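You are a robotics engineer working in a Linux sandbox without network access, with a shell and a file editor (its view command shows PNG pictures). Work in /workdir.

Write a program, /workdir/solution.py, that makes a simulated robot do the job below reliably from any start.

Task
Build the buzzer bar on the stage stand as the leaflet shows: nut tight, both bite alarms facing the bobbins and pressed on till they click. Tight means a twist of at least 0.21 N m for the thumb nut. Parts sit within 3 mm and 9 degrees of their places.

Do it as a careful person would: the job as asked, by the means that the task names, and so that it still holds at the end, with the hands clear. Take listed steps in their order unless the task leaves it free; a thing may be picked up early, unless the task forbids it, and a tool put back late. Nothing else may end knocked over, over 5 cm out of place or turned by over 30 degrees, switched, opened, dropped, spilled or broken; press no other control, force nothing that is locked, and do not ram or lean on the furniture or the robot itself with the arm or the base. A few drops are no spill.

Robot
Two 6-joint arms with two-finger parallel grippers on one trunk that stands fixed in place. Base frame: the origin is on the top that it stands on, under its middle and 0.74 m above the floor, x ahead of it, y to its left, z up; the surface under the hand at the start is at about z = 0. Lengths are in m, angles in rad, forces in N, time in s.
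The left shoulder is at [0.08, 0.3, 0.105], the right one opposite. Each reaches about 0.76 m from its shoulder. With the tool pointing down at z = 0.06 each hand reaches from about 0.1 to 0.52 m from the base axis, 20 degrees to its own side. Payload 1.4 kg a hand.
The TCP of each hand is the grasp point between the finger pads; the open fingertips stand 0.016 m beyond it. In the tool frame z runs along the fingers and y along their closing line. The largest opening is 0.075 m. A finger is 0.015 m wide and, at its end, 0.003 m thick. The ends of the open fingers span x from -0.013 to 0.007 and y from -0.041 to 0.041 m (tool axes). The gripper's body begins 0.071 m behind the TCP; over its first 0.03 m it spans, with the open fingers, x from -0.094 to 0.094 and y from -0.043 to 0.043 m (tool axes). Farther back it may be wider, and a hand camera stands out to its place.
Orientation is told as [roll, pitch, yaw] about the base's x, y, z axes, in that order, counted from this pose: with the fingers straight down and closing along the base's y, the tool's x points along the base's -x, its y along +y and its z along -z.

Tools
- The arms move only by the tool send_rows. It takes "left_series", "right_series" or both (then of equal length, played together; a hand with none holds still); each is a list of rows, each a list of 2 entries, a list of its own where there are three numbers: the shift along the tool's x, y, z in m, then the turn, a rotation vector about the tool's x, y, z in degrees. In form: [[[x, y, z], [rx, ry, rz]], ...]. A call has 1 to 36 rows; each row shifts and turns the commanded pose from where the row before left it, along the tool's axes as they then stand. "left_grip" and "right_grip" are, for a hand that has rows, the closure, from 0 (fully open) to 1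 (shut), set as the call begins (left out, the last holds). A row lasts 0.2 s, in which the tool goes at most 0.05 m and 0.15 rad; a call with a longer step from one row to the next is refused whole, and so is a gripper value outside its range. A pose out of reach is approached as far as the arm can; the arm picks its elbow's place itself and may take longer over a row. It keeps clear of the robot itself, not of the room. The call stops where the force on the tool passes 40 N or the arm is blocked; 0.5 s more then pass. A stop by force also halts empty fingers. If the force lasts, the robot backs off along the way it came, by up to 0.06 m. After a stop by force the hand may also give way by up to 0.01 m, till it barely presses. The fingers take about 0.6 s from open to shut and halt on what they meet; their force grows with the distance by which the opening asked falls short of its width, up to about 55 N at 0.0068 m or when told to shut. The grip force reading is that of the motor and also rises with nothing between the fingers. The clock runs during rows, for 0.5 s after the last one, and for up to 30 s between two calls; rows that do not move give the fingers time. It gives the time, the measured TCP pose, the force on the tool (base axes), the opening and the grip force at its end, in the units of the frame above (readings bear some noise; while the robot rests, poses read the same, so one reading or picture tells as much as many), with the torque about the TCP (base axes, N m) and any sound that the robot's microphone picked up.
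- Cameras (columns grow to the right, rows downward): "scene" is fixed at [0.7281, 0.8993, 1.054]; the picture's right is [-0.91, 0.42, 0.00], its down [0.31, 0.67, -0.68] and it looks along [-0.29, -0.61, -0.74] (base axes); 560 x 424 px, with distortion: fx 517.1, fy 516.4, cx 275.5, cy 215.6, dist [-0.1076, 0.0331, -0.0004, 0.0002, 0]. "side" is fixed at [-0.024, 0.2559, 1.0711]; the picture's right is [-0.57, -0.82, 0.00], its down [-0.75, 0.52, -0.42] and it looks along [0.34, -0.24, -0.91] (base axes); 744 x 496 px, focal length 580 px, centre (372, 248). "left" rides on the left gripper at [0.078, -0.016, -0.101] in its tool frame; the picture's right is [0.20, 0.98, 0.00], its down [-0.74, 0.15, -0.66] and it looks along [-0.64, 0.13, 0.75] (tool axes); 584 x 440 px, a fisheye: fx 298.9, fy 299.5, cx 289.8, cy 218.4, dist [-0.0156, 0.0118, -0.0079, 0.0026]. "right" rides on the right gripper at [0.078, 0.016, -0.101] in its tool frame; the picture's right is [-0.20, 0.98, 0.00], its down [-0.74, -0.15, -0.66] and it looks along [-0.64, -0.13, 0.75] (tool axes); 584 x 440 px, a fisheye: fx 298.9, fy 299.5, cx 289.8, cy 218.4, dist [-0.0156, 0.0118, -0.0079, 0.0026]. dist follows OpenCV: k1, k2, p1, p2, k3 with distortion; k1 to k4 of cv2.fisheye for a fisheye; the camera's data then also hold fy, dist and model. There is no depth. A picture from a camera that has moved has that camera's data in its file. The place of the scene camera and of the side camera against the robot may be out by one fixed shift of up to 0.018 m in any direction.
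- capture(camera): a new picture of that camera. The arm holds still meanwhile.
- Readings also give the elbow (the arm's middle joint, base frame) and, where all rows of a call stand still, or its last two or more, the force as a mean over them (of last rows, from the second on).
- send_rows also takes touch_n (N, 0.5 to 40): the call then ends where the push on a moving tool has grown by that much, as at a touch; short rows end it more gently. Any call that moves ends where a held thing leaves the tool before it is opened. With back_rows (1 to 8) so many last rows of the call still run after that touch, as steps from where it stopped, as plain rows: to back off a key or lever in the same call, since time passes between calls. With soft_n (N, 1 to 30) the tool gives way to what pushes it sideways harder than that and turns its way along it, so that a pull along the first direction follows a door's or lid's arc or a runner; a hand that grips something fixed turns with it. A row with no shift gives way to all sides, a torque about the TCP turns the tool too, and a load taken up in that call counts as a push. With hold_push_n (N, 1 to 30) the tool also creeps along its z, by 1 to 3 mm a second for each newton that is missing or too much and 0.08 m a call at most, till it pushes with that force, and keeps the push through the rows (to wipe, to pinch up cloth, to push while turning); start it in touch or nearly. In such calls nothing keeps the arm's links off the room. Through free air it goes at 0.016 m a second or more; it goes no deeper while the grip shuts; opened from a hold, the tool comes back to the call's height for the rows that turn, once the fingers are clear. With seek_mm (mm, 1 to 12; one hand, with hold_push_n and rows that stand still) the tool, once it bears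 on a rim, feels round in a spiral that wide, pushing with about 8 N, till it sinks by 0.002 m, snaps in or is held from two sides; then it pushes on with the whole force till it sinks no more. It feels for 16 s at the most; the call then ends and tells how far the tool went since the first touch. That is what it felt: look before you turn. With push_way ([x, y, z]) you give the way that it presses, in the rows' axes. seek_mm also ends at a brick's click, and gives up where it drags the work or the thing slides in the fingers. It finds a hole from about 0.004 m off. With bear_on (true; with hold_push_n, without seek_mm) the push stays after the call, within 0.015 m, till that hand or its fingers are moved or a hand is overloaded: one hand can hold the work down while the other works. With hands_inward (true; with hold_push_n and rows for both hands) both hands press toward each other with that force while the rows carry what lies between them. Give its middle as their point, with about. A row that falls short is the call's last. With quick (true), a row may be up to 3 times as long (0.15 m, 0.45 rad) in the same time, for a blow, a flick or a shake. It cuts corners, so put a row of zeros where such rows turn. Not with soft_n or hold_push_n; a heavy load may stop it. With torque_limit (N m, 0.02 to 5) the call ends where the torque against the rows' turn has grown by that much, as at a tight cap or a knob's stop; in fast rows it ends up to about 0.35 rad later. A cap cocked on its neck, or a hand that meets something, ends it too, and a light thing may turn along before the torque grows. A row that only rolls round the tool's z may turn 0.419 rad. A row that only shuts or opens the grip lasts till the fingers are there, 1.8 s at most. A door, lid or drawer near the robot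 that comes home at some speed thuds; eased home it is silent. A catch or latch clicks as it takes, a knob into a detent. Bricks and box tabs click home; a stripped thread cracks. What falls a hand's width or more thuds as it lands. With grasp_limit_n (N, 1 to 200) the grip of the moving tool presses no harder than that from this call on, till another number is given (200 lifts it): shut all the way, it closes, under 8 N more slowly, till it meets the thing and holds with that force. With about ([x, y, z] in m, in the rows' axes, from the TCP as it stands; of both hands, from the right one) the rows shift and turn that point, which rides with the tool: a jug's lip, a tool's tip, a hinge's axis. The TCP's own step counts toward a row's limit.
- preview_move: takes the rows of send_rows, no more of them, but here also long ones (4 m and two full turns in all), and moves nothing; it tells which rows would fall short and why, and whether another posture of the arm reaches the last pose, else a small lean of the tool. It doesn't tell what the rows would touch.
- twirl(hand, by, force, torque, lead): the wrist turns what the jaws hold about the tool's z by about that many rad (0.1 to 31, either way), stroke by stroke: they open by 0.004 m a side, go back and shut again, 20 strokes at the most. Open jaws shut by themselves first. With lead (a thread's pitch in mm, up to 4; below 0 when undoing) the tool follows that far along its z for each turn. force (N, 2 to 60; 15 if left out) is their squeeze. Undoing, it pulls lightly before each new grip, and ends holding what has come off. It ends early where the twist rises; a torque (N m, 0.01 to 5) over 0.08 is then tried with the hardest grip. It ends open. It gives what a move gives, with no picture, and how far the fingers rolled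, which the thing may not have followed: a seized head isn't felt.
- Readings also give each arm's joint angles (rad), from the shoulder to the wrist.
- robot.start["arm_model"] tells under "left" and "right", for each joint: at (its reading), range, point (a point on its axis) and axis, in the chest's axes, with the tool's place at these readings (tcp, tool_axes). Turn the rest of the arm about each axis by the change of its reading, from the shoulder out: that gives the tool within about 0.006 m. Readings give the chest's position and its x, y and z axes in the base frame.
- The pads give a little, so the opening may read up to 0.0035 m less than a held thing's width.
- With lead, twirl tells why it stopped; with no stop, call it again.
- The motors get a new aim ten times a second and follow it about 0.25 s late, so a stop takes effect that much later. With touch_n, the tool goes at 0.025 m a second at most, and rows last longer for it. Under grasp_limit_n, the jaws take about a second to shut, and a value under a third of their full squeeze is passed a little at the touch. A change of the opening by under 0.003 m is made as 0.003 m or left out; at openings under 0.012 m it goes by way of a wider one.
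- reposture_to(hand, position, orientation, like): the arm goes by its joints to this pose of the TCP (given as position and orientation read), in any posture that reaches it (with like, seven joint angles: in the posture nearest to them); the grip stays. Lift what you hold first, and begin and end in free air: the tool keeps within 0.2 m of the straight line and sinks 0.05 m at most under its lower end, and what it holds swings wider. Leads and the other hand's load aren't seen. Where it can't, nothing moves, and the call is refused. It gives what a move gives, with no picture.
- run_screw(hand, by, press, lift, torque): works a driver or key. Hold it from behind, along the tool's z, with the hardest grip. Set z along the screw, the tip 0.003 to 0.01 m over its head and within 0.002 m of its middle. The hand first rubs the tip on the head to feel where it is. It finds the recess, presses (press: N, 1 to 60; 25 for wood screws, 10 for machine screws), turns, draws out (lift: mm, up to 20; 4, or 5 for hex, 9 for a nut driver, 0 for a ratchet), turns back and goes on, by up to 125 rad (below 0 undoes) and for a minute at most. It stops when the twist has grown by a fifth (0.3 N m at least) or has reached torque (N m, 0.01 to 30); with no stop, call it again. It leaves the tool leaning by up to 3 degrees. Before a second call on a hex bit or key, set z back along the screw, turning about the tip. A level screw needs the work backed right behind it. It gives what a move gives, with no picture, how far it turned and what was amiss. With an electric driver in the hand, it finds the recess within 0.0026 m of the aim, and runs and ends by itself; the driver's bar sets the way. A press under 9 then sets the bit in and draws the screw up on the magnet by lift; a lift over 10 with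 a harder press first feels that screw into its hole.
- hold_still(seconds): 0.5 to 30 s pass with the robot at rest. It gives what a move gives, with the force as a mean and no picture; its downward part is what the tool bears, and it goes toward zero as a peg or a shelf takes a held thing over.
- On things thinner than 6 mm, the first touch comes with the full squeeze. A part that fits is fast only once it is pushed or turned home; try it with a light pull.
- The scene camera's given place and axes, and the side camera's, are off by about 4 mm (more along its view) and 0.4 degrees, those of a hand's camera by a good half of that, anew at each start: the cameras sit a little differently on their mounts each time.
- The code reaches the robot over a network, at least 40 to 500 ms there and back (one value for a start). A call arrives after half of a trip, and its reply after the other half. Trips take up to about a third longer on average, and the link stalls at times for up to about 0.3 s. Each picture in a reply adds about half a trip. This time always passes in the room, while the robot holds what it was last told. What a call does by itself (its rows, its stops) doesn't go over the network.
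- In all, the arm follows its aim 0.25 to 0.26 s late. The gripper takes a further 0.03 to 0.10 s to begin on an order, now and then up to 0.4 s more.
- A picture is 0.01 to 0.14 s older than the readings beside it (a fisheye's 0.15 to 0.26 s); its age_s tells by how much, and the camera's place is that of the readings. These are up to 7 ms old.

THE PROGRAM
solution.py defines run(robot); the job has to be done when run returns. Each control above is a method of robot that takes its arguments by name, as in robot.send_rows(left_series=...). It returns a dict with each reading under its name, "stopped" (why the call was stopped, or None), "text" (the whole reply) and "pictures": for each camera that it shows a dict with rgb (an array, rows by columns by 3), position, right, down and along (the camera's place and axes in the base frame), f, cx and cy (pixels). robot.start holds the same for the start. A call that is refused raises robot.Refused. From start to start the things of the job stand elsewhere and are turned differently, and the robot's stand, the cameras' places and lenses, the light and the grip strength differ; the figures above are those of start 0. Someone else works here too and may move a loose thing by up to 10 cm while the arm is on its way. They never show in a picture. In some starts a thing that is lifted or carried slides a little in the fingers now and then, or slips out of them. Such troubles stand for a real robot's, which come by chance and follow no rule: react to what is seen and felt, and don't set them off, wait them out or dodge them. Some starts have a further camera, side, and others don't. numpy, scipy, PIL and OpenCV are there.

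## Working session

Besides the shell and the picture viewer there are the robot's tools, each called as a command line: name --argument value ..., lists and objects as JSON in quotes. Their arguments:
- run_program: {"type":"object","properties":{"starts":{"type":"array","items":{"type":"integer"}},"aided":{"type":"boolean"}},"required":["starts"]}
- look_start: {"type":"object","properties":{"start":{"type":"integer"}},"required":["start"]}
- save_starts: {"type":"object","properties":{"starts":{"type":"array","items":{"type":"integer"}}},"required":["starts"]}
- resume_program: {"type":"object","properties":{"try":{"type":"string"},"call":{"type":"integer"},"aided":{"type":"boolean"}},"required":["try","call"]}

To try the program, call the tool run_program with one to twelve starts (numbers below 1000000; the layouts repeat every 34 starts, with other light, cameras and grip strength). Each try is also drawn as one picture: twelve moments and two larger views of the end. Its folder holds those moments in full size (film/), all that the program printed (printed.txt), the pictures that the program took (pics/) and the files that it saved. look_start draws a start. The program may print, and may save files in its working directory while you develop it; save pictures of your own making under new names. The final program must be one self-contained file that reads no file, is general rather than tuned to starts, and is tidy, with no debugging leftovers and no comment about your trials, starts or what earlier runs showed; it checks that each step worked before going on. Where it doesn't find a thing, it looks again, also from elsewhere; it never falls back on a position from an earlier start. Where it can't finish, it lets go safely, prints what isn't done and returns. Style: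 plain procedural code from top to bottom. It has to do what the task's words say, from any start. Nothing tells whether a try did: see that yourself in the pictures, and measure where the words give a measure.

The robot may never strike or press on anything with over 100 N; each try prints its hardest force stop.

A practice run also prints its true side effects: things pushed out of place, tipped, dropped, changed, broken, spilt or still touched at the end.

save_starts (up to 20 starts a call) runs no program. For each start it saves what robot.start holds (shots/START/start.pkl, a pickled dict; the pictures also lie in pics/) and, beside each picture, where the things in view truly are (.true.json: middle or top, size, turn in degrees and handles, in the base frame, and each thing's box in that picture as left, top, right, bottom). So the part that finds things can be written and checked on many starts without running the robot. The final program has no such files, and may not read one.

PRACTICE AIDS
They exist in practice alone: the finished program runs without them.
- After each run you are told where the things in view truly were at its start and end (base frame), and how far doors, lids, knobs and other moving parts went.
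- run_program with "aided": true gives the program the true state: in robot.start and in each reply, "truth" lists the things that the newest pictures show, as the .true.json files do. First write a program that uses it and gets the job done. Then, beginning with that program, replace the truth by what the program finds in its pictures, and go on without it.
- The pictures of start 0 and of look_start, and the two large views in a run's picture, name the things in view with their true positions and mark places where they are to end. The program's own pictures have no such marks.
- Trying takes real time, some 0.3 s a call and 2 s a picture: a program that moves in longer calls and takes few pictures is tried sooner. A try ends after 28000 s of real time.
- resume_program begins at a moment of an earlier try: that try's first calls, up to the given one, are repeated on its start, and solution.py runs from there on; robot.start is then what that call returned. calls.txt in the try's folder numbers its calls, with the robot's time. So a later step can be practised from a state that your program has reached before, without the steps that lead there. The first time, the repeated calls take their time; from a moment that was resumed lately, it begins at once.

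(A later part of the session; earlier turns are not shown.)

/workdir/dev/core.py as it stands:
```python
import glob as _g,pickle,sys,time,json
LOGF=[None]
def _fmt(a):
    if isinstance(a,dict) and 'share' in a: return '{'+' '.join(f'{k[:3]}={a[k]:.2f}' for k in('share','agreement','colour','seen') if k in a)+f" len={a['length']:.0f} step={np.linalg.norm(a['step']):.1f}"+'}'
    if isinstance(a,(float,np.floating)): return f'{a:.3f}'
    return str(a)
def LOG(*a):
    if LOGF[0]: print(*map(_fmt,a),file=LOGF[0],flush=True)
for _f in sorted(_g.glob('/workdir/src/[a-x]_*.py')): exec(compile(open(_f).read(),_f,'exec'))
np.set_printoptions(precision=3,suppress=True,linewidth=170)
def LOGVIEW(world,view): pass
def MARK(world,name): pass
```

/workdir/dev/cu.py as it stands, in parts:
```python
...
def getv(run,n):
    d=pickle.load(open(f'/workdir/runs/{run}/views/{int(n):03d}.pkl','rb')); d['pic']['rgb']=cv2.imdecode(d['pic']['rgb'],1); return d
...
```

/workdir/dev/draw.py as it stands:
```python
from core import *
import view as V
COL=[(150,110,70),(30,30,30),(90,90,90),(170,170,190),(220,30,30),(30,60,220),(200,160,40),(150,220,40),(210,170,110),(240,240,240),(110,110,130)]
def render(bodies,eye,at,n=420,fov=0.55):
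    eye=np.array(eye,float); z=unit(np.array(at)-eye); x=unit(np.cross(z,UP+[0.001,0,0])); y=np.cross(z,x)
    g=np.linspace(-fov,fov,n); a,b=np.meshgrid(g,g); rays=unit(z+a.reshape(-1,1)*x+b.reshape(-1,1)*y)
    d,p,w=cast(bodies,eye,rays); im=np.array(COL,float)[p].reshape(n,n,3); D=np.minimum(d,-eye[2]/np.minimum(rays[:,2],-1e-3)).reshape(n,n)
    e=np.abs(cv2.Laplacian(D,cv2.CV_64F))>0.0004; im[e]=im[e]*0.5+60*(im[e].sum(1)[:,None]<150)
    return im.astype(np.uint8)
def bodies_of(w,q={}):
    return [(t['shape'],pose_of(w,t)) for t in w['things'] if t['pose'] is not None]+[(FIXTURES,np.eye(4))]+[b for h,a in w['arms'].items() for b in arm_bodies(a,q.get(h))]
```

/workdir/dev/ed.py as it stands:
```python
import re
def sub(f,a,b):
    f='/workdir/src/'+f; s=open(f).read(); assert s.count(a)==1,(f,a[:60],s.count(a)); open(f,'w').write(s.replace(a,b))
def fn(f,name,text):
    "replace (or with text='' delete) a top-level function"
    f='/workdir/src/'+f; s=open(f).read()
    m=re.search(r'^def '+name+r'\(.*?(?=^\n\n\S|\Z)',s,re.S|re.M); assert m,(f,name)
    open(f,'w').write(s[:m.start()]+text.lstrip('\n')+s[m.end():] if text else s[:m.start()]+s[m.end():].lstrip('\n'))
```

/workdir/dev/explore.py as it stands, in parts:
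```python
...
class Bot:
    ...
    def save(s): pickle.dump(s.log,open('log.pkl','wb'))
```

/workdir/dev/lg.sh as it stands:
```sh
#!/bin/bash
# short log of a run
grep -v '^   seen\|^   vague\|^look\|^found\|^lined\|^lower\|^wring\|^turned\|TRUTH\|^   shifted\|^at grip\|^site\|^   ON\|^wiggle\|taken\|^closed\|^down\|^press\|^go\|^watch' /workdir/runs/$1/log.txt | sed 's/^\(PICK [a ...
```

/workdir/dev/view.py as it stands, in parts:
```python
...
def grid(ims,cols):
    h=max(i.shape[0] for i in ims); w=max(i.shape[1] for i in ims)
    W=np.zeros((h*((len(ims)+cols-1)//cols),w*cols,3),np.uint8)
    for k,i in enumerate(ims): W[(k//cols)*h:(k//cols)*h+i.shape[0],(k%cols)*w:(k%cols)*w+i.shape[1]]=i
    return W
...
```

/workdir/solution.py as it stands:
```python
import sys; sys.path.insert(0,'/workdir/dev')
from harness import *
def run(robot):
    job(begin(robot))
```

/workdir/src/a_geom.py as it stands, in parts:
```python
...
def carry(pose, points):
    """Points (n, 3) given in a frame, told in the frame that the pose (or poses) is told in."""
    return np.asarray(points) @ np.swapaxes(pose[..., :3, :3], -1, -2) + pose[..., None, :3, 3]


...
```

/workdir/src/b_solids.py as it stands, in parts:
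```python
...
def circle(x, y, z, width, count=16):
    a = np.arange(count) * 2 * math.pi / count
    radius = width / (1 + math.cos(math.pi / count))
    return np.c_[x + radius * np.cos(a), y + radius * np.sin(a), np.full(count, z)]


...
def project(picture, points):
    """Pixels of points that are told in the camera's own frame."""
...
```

```bash
cd /workdir; cut -c1-72 /tmp/dry_all.txt; for s in 2 5; do echo == $s; dev/lg.sh 015_start$s | tail -12; done; echo == 18; dev/lg.sh 015_start18 | tail -32
```

```text
1 57s rows 1321 picks 12 noroute 0 noplan 0 failed [] watch [0.6  0.24 0
2 59s rows 1636 picks 16 noroute 0 noplan 0 failed [] watch [0.37 0.4  0
3 94s rows 1651 picks 16 noroute 6 noplan 0 failed [] watch [0.46 0.21 0
4 87s rows 1610 picks 15 noroute 0 noplan 0 failed [] watch [0.46 0.31 0
5 49s rows 1816 picks 17 noroute 0 noplan 0 failed [] watch [0.36 0.16 0
6 68s rows 1554 picks 15 noroute 0 noplan 0 failed [] watch [0.42 0.15 0
7 53s rows 1501 picks 14 noroute 0 noplan 0 failed [] watch [0.19 0.34 0
8 68s rows 1611 picks 16 noroute 0 noplan 0 failed [] watch [0.49 0.25 0
9 48s rows 1473 picks 15 noroute 0 noplan 0 failed [] watch [0.34 0.19 0
10 55s rows 1497 picks 15 noroute 0 noplan 0 failed [] watch [0.48 0.18 
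11 60s rows 1510 picks 14 noroute 0 noplan 0 failed [] watch [0.48 0.23 
12 65s rows 1559 picks 14 noroute 0 noplan 0 failed [] watch [0.44 0.16 
13 56s rows 1587 picks 16 noroute 0 noplan 0 failed [] watch [0.48 0.23 
14 64s rows 1544 picks 15 noroute 0 noplan 0 failed [] watch [0.23 0.2  
15 61s rows 1664 picks 16 noroute 0 noplan 0 failed [] watch [0.42 0.18 
16 68s rows 1487 picks 15 noroute 0 noplan 0 failed [] watch [0.43 0.26 
17 90s rows 1734 picks 17 noroute 0 noplan 0 failed [] watch [0.42 0.22 
18 73s rows 1647 picks 15 noroute 0 noplan 0 failed [] watch [0.68 0.23 
19 70s rows 1579 picks 15 noroute 0 noplan 0 failed [] watch [0.18 0.14 
20 89s rows 1651 picks 16 noroute 1 noplan 0 failed [] watch [0.36 0.38 
21 84s rows 1642 picks 16 noroute 0 noplan 0 failed [] watch [0.44 0.19 
22 69s rows 1569 picks 15 noroute 0 noplan 0 failed [] watch [0.48 0.26 
23 76s rows 1742 picks 17 noroute 0 noplan 0 failed [] watch [0.38 0.15 
24 62s rows 1790 picks 17 noroute 0 noplan 0 failed [] watch [0.2  0.4  
25 64s rows 1886 picks 19 noroute 0 noplan 0 failed [] watch [0.18 0.18 
26 59s rows 1724 picks 17 noroute 0 noplan 0 failed [] watch [0.52 0.27 
27 73s rows 1518 picks 14 noroute 0 noplan 0 failed [] watch [0.49 0.2  
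28 54s rows 1646 picks 16 noroute 0 noplan 0 failed [] watch [0.27 0.82 
29 59s rows 1603 picks 15 noroute 0 noplan 0 failed [] watch [0.48 0.18 
30 105s rows 2116 picks 22 noroute 6 noplan 0 failed [] watch [0.52 0.21
31 123s rows 1677 picks 20 noroute 4 noplan 0 failed [] watch [0.18 0.38
32 no pegs
33 44s rows 503 picks 6 noroute 0 noplan 2 failed [1] watch [0.5]
== 2
READY False
MARK ready 50 111.300
MARK step 0 bar 50 111.300
no plan bar
FAILED 0
== 5
HALT None ['row 15 (row 15: the arm would meet the other arm; short by 0.01 m and 0.0 rad)
PICK arm right 2.168 [0.17  0.315 0.019]
HALT None ['row 1 (row 1: the arm would meet the other arm; short by 0.011 m and 0.0 rad)'
PICK arm right 1.028 [0.194 0.269 0.019]
HALT None ['row 1 (row 1: the arm would meet the other arm; short by 0.008 m and 0.0 rad)'
PICK arm right 1.428 [0.194 0.269 0.019]
HALT None ['row 2 (row 2: the arm would meet the other arm; short by 0.007 m and 0.0 rad)'
PICK arm right 2.568 [0.17  0.315 0.019]
HALT None ['row 12 (row 12: the arm would meet the other arm; short by 0.013 m and 0.0 rad
PICK arm right 1.828 [0.194 0.269 0.019]
HALT None ['row 1 (row 1: the arm would meet the other arm; short by 0.005 m and 0.0 rad)'
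FAILED 2
== 18
MARK step 3 arm 249 532.500
PICK arm right 0.452 [ 0.41  -0.131  0.019]
FIT arm 0.234
MARK lined 269 566.200
SEATED arm True [ 0.001  0.034 -0.141] [ 4.345  4.195 -0.094]
MARK step 4 ears 280 578.500
PICK ears left 0.093 [0.465 0.236 0.068]
PUT ears [0.286 0.189 0.   ]
PICK ears right 0.050 [0.284 0.213 0.067]
FIT ears 0.112
MARK lined 318 640.900
SEATED ears True [-0.038 -0.079  0.611] [-5.028 -0.498 -0.089]
MARK step 5 ears 327 650.900
PICK ears right 0.083 [ 0.494 -0.254  0.068]
FIT ears 0.113
MARK lined 348 686.900
SEATED ears True [0.024 0.005 0.503] [-4.806 -0.859  0.182]
MARK step 6 red alarm 357 697.200
PICK red alarm left 0.261 [0.192 0.056 0.02 ]
PUT red alarm [0.197 0.068 0.   ]
PICK red alarm right 0.049 [0.196 0.066 0.042]
FIT red alarm 0.267
MARK lined 393 763.300
MARK lined 411 781.400
EXTRA 420 {'heard': 'snap'}
SEATED red alarm True [ 0.072 -0.069  0.138] [0.141 0.124 0.941]
MARK step 7 blue alarm 424 797.300
PICK blue alarm right 0.033 [ 0.53  -0.052  0.019]
PUT blue alarm [ 0.302 -0.239  0.   ]
HALT stopped in row 5 (right hand): the held thing left the tool; the commanded pose is no
LOST blue alarm
FAILED 7
```

```bash
cd /workdir; ls -la --time-style=full-iso runs/015_start*/log.txt runs/015_start0/solution.py | cut -c30-; grep -n 'LOST' runs/015_start18/log.txt; grep -B22 -A6 'LOST' runs/015_start18/log.txt | grep -v '^   seen [a-z]* True\|peg\|bobbin' | cut -c1-260; grep 'blue alarm\|red bobbin' runs/015_start18/log.txt | tail -12 | cut -c1-150; tail -45 runs/015_start18/calls.txt | head -3 | cut -c1-200
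```

```text
59 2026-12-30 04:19:13.498393021 +0000 runs/015_start0/log.txt
06 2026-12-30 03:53:12.738678074 +0000 runs/015_start0/solution.py
55 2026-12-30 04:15:46.190384277 +0000 runs/015_start18/log.txt
22 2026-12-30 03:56:56.314336621 +0000 runs/015_start2/log.txt
10 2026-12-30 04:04:55.086356814 +0000 runs/015_start5/log.txt
375:LOST nut
1342:LOST blue alarm
   seen blue alarm True 0.241 32.049 0.179 {sha=0.88 agr=0.84 col=0.74 see=0.30 len=45 step=0.6}
   seen red alarm True 0.892 117.427 0.051 {sha=0.75 agr=0.89 col=0.82 see=0.86 len=501 step=2.1}
   ON bar [0.353, 0.0, 0.084] -90.000 5 [0.058, 0.109] est z 62.833
look 39 right
   seen red alarm True 0.861 124.769 0.039 {sha=0.74 agr=0.90 col=0.76 see=0.79 len=478 step=1.3}
at grip [-0.45  -0.442  0.766 -0.617 -3.364  1.771] [1.9, 4.3, 0.1]
closed 28.500 29.400 32.600
look 40 right
   seen red alarm True 0.952 131.606 0.043 {sha=0.74 agr=0.88 col=0.73 see=0.89 len=541 step=1.5}
   TRUTH nut abs [ 8.043 20.147  0.211] rel [-0.493  0.739  0.838] tilt 1.500 0.000 dyaw 46.900
FIT nut 0.626
go right 0.652
HALT stopped in row 4 (right hand): the held thing left the tool; the commanded pose is now the measured one [] [-1.7, -3.1, -1.5]
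LOST nut
go right 0.423
look 41 right
   seen red alarm True 0.506 78.009 0.011 {sha=0.71 agr=0.68 col=0.23 see=0.59 len=222 step=1.7}
--
go right 0.785
look 115 right
   seen blue alarm True 1.000 117.640 -0.039 {sha=0.66 agr=0.70 col=0.00 see=1.00 len=470 step=2.4}
look 116 right
   seen blue alarm True 1.000 132.757 -0.063 {sha=0.66 agr=0.57 col=0.00 see=1.00 len=475 step=2.3}
at grip [-0.303  0.515  0.196  3.934 -0.505  0.282] [0.2, 0.6, 0.4]
closed 41.600 41.400 33.700
look 117 right
   seen blue alarm True 0.837 147.379 -0.051 {sha=0.66 agr=0.64 col=0.00 see=1.00 len=523 step=0.8}
   TRUTH blue alarm abs [ 8.301 16.1   -1.257] rel [-0.45  -1.546 -1.002] tilt 80.700 81.000 dyaw -1.400
PUT blue alarm [ 0.302 -0.239  0.   ]
go right 0.537
HALT stopped in row 5 (right hand): the held thing left the tool; the commanded pose is now the measured one [] [-5.2, -1.7, -3.0]
LOST blue alarm
go right 0.126
look 118 right
   vague blue alarm False 0.536 130.035 -0.900 {sha=0.04 agr=-0.91 col=0.00 see=0.28 len=142 step=3.0}
   vague red bobbin False 0.444 48.248 -0.700 {sha=0.05 agr=0.18 col=0.00 see=0.42 len=163 step=1.7}
   vague blue alarm False 0.373 181.981 -0.685 {sha=0.09 agr=0.17 col=0.00 see=0.28 len=195 step=2.0}
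   vague red bobbin False 0.790 40.473 -0.701 {sha=0.12 agr=-0.28 col=0.00 see=0.81 len=243 step=1.5}
   vague blue alarm False 1.000 126.795 -0.850 {sha=0.10 agr=-0.94 col=0.00 see=0.88 len=462 step=3.1}
   vague red bobbin False 1.000 39.944 -0.550 {sha=0.17 agr=0.36 col=0.00 see=1.00 len=329 step=1.1}
   vague blue alarm False 1.000 119.368 -0.903 {sha=0.05 agr=-0.98 col=0.00 see=1.00 len=445 step=1.2}
   vague blue alarm False 0.404 79.333 -0.880 {sha=0.07 agr=-0.95 col=0.00 see=0.29 len=156 step=0.7}
   vague blue alarm False 0.831 91.156 -0.636 {sha=0.16 agr=0.08 col=0.00 see=0.56 len=254 step=2.6}
   vague red bobbin False 1.000 36.728 -0.480 {sha=0.20 agr=0.62 col=0.00 see=1.00 len=262 step=2.5}
   vague blue alarm False 0.235 96.944 -0.955 {sha=0.00 agr=-1.00 col=0.00 see=0.37 len=315 step=0.0}
   vague blue alarm False 0.898 112.280 -0.885 {sha=0.01 agr=-0.63 col=0.00 see=0.53 len=259 step=3.3}
454 873.8 s capture
455 878.9 s send_rows
456 879.1 s capture
```

View /workdir/runs/015_start18/film.png

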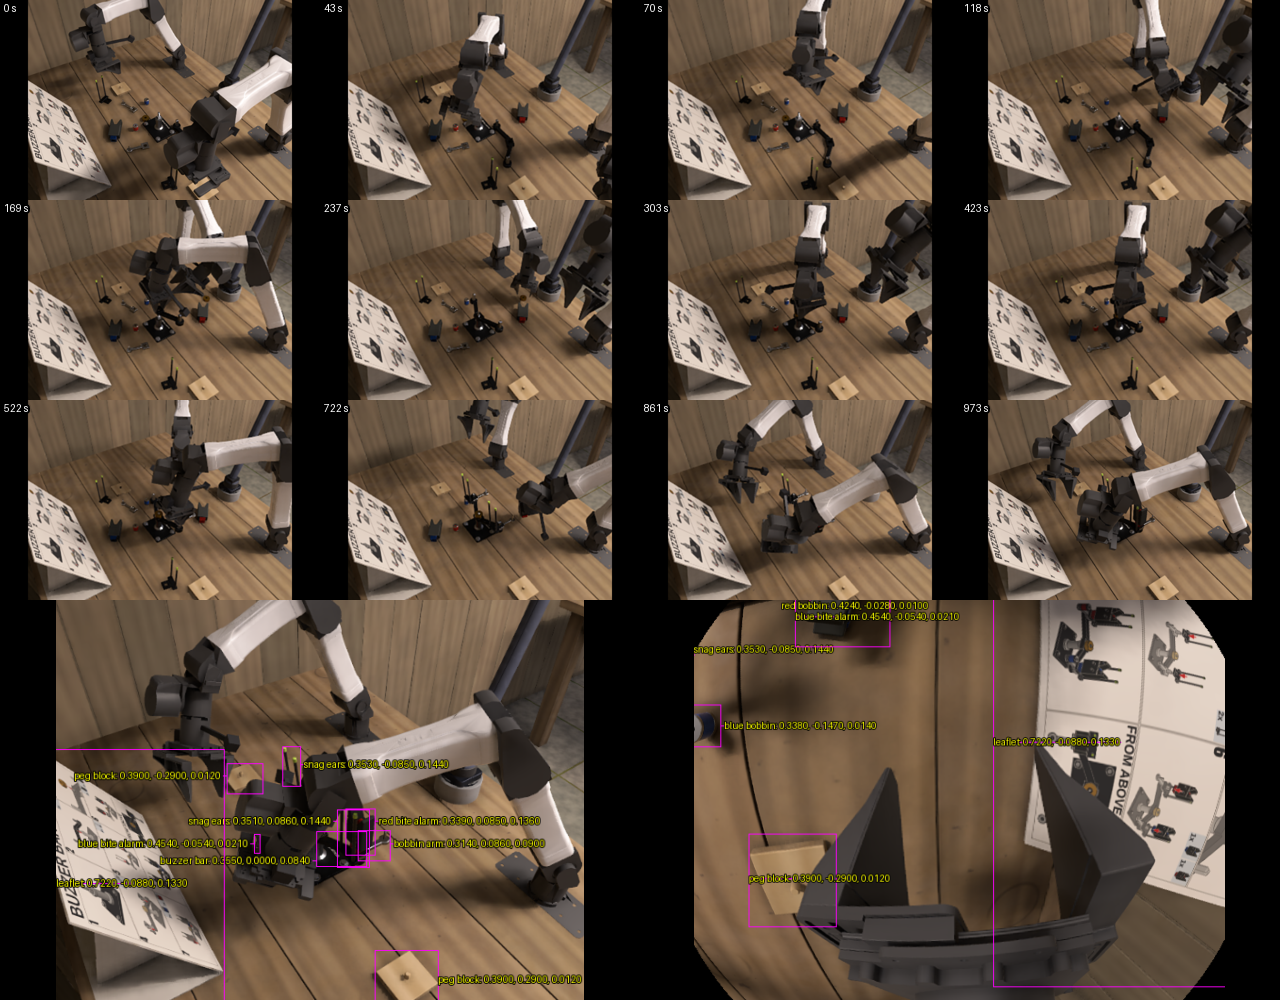

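```bash
cd /workdir
dev/lg.sh 015_start5 150 | grep -A14 'step 2' ; echo; grep -v '^   seen\|^   vague' runs/015_start2/log.txt | cut -c1-110 | head -70
```

```text
MARK step 2 arm 169 424.200
PICK arm right 0.173 [0.17  0.315 0.019]
HALT None ['row 16 (row 16: the arm would meet the other arm; short by 0.007 m and 0.017 rad)'] [-3.7, -13.0, -1.3]
PICK arm right 0.573 [0.17  0.315 0.019]
HALT None ['row 2 (row 2: the arm would meet the other arm; short by 0.006 m and 0.017 rad)'] [3.4, 9.5, 2.0]
PICK arm right 0.973 [0.17  0.315 0.019]
HALT None ['row 1 (row 1: the arm would meet the other arm; short by 0.007 m and 0.017 rad)'] [0.7, 1.0, 0.2]
PICK arm right 0.232 [0.194 0.27  0.019]
HALT None ['row 1 (row 1: the arm would meet the other arm; short by 0.006 m and 0.0 rad)'] [0.5, 2.2, 1.9]
PICK arm right 1.364 [0.17  0.315 0.019]
HALT None ['row 9 (row 9: the arm would meet the other arm; short by 0.005 m and 0.105 rad)'] [-1.8, -4.9, -1.3]
PICK arm right 0.628 [0.194 0.269 0.019]
HALT None ['row 1 (row 1: the arm would meet the other arm; short by 0.008 m and 0.0 rad)'] [1.1, 0.5, 1.7]
PICK arm right 1.767 [0.17  0.315 0.019]
HALT None ['row 15 (row 15: the arm would meet the other arm; short by 0.01 m and 0.0 rad)'] [3.0, 4.8, 1.6]

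look 1 left
found leaflet 0 [ 0.532 -0.098 -2.276] 1.618 {sha=0.97 agr=0.93 col=0.00 see=0.84 len=617 step=2.4}
found stand 0 [ 0.319  0.152 -2.369] 1.421 {sha=0.83 agr=0.81 col=0.00 see=0.76 len=660 step=2.1}
found ears 0 [0.438 0.18  2.655] 1.643 {sha=0.93 agr=0.75 col=0.00 see=1.00 len=413 step=1.1}
found red alarm 2 [0.273 0.343 1.097] 1.382 {sha=0.80 agr=0.82 col=0.90 see=0.80 len=293 step=3.4}
found peg block 0 [0.552 0.342 1.087] 1.596 {sha=0.81 agr=0.85 col=0.00 see=1.00 len=135 step=3.6}
found arm 0 [0.611 0.502 0.035] 1.717 {sha=0.80 agr=0.86 col=0.00 see=1.00 len=144 step=1.1}
found arm 0 [ 0.512  0.115 -0.21 ] 1.484 {sha=0.80 agr=0.75 col=0.00 see=1.00 len=146 step=1.7}
look 2 right
go left 0.257
look 3 left
found blue alarm 1 [ 0.204 -0.08   0.497] 1.350 {sha=0.74 agr=0.89 col=0.90 see=0.71 len=169 step=1.5}
found nut 0 [ 0.261 -0.116 -1.632] 1.663 {sha=0.91 agr=0.93 col=0.00 see=1.00 len=60 step=1.1}
go right 0.389
look 4 right
found bar 0 [ 0.24   0.08  -1.367] 1.647 {sha=0.83 agr=0.78 col=0.00 see=1.00 len=688 step=0.8}
found peg block 0 [ 0.121 -0.065 -0.23 ] 1.352 {sha=0.87 agr=0.45 col=0.00 see=1.00 len=313 step=5.2}
found blue bobbin 0 [ 0.077  0.048 -2.198] 1.720 {sha=0.87 agr=0.84 col=0.76 see=1.00 len=223 step=1.3}
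go left 0.196
look 5 left
found red bobbin 0 [0.179 0.344 2.238] 1.751 {sha=0.87 agr=0.84 col=0.81 see=1.00 len=208 step=1.2}
go right 0.149
look 6 right
go left 0.222
look 7 left
go right 0.154
look 8 right
go left 0.142
look 9 left
go right 0.420
look 10 right
go left 0.215
look 11 left
go left 0.368
look 12 left
go left 0.316
look 13 left
go right 0.184
look 14 right
go left 0.381
look 15 left
go left 0.110
look 16 left
go left 0.392
look 17 left
go left 0.567
look 18 left
go left 0.293
look 19 left
go right 0.559
look 20 right
go left 0.325
look 21 left
go left 0.841
look 22 left
go right 0.441
look 23 right
go right 0.302
look 24 right
go right 0.163
look 25 right
READY False
MARK ready 50 111.300
site arm inf inf False
site ears inf inf False
site red alarm inf inf True
site red bobbin inf inf False
MARK step 0 bar 50 111.300
no plan bar
FAILED 0
```

```bash
cd /workdir; python3 - <<'EOF'
import sys; sys.path.insert(0,'dev')
from cu import *
ims=[]
for n in range(1,26):
    d=getv('015_start2',n); p=carry(inv(d['C']),[[0.116,0.198,0.03]])[0]; px=project(d['pic'],p); ang=math.degrees(math.acos(p[2]/np.linalg.norm(p)))
    if ang<55 and 0<px[0]<584 and 0<px[1]<440:
        print(n,d['hand'],px.round(),round(np.linalg.norm(p),2),end=' | ')
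        im=d['pic']['rgb'].copy(); cv2.circle(im,tuple(px.astype(int)),40,(0,255,0),1); cv2.putText(im,str(n),(10,30),0,1,(255,255,0),2); ims.append(cv2.resize(im,None,fx=0.7,fy=0.7))
V.save(V.grid(ims[:8],4))
EOF
```

```text
5 left [ 15. 171.] 0.41 | 6 right [482.  17.] 0.34 | 8 right [398. 124.] 0.34 | 13 left [402.  67.] 0.24 | 15 left [485. 249.] 0.33 | 19 left [522.  73.] 0.32 | 22 left [447. 179.] 0.29 | 23 right [247. 335.] 0.55 | 24 right [425. 207.] 0.49 | 
```

View /workdir/pics/a.png

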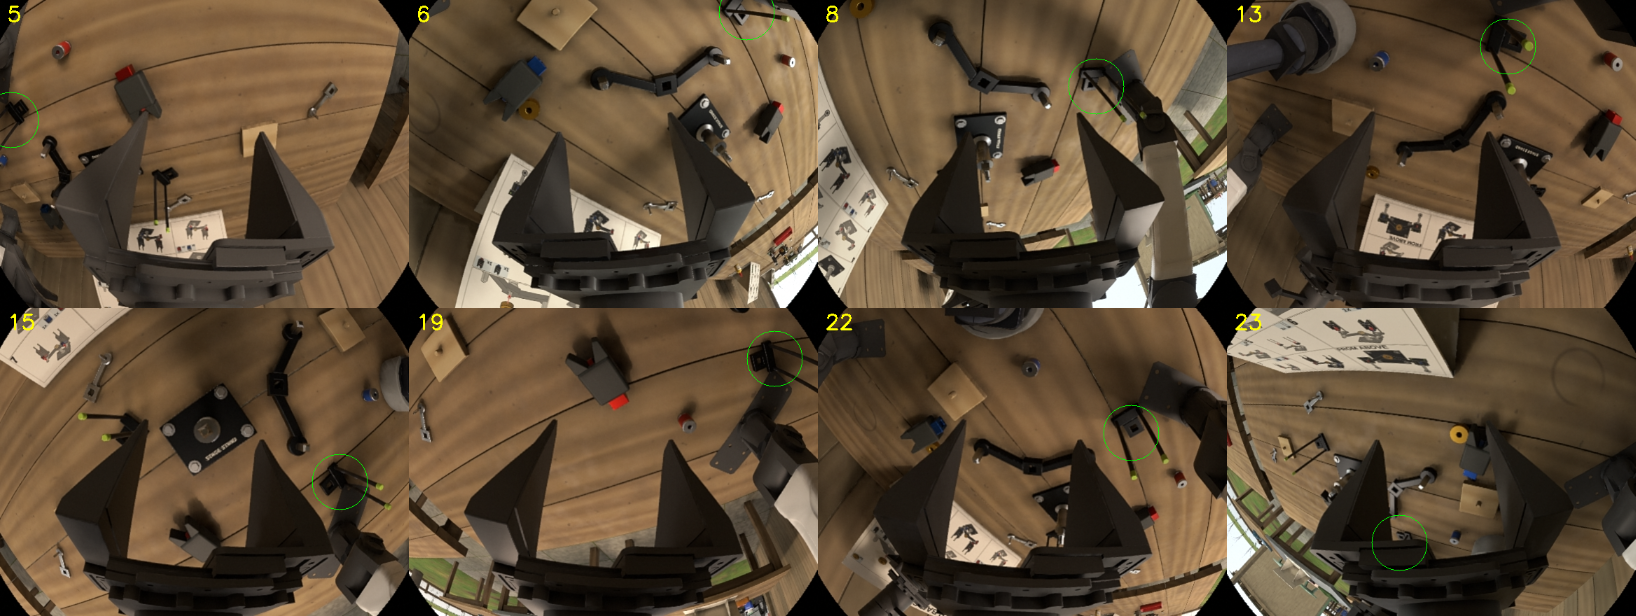

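```bash
cd /workdir; ls; wc -l src/*.py dev/*.py
```

```text
dev
pics
runs
shots
solution.py
src
start0
   154 src/a_geom.py
   162 src/b_solids.py
   139 src/c_models.py
   253 src/d_edges.py
   158 src/e_world.py
   208 src/f_motion.py
   143 src/g_look.py
    54 src/h_track.py
   281 src/i_find.py
   170 src/j_grips.py
    19 src/k_steps.py
   459 src/l_work.py
    49 dev/accept.py
    16 dev/aid.py
    72 dev/ba.py
    40 dev/bias.py
    11 dev/cl.py
    12 dev/core.py
    22 dev/cu.py
    10 dev/data.py
    21 dev/det1.py
     9 dev/det2.py
    13 dev/det3.py
    23 dev/det4.py
    18 dev/det5.py
    27 dev/det6.py
    14 dev/det7.py
    11 dev/draw.py
    52 dev/dry.py
     8 dev/ed.py
    10 dev/err.py
    28 dev/err2.py
    18 dev/err3.py
    84 dev/explore.py
    25 dev/fake.py
    41 dev/fing.py
    31 dev/fit1.py
    21 dev/hand0.py
    59 dev/harness.py
     9 dev/jt.py
    45 dev/kin.py
    34 dev/mot.py
    11 dev/ov.py
    40 dev/plan1.py
    12 dev/plan2.py
    21 dev/replay.py
    41 dev/shapes.py
    29 dev/stats.py
    14 dev/t1.py
    11 dev/t2.py
     7 dev/t3.py
    15 dev/t4.py
    19 dev/t5.py
    11 dev/t6.py
     3 dev/t7.py
    17 dev/t8.py
    17 dev/t9.py
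    16 dev/top.py
    12 dev/top2.py
    43 dev/tune_arm.py
    35 dev/view.py
    16 dev/why.py
  3423 total
```

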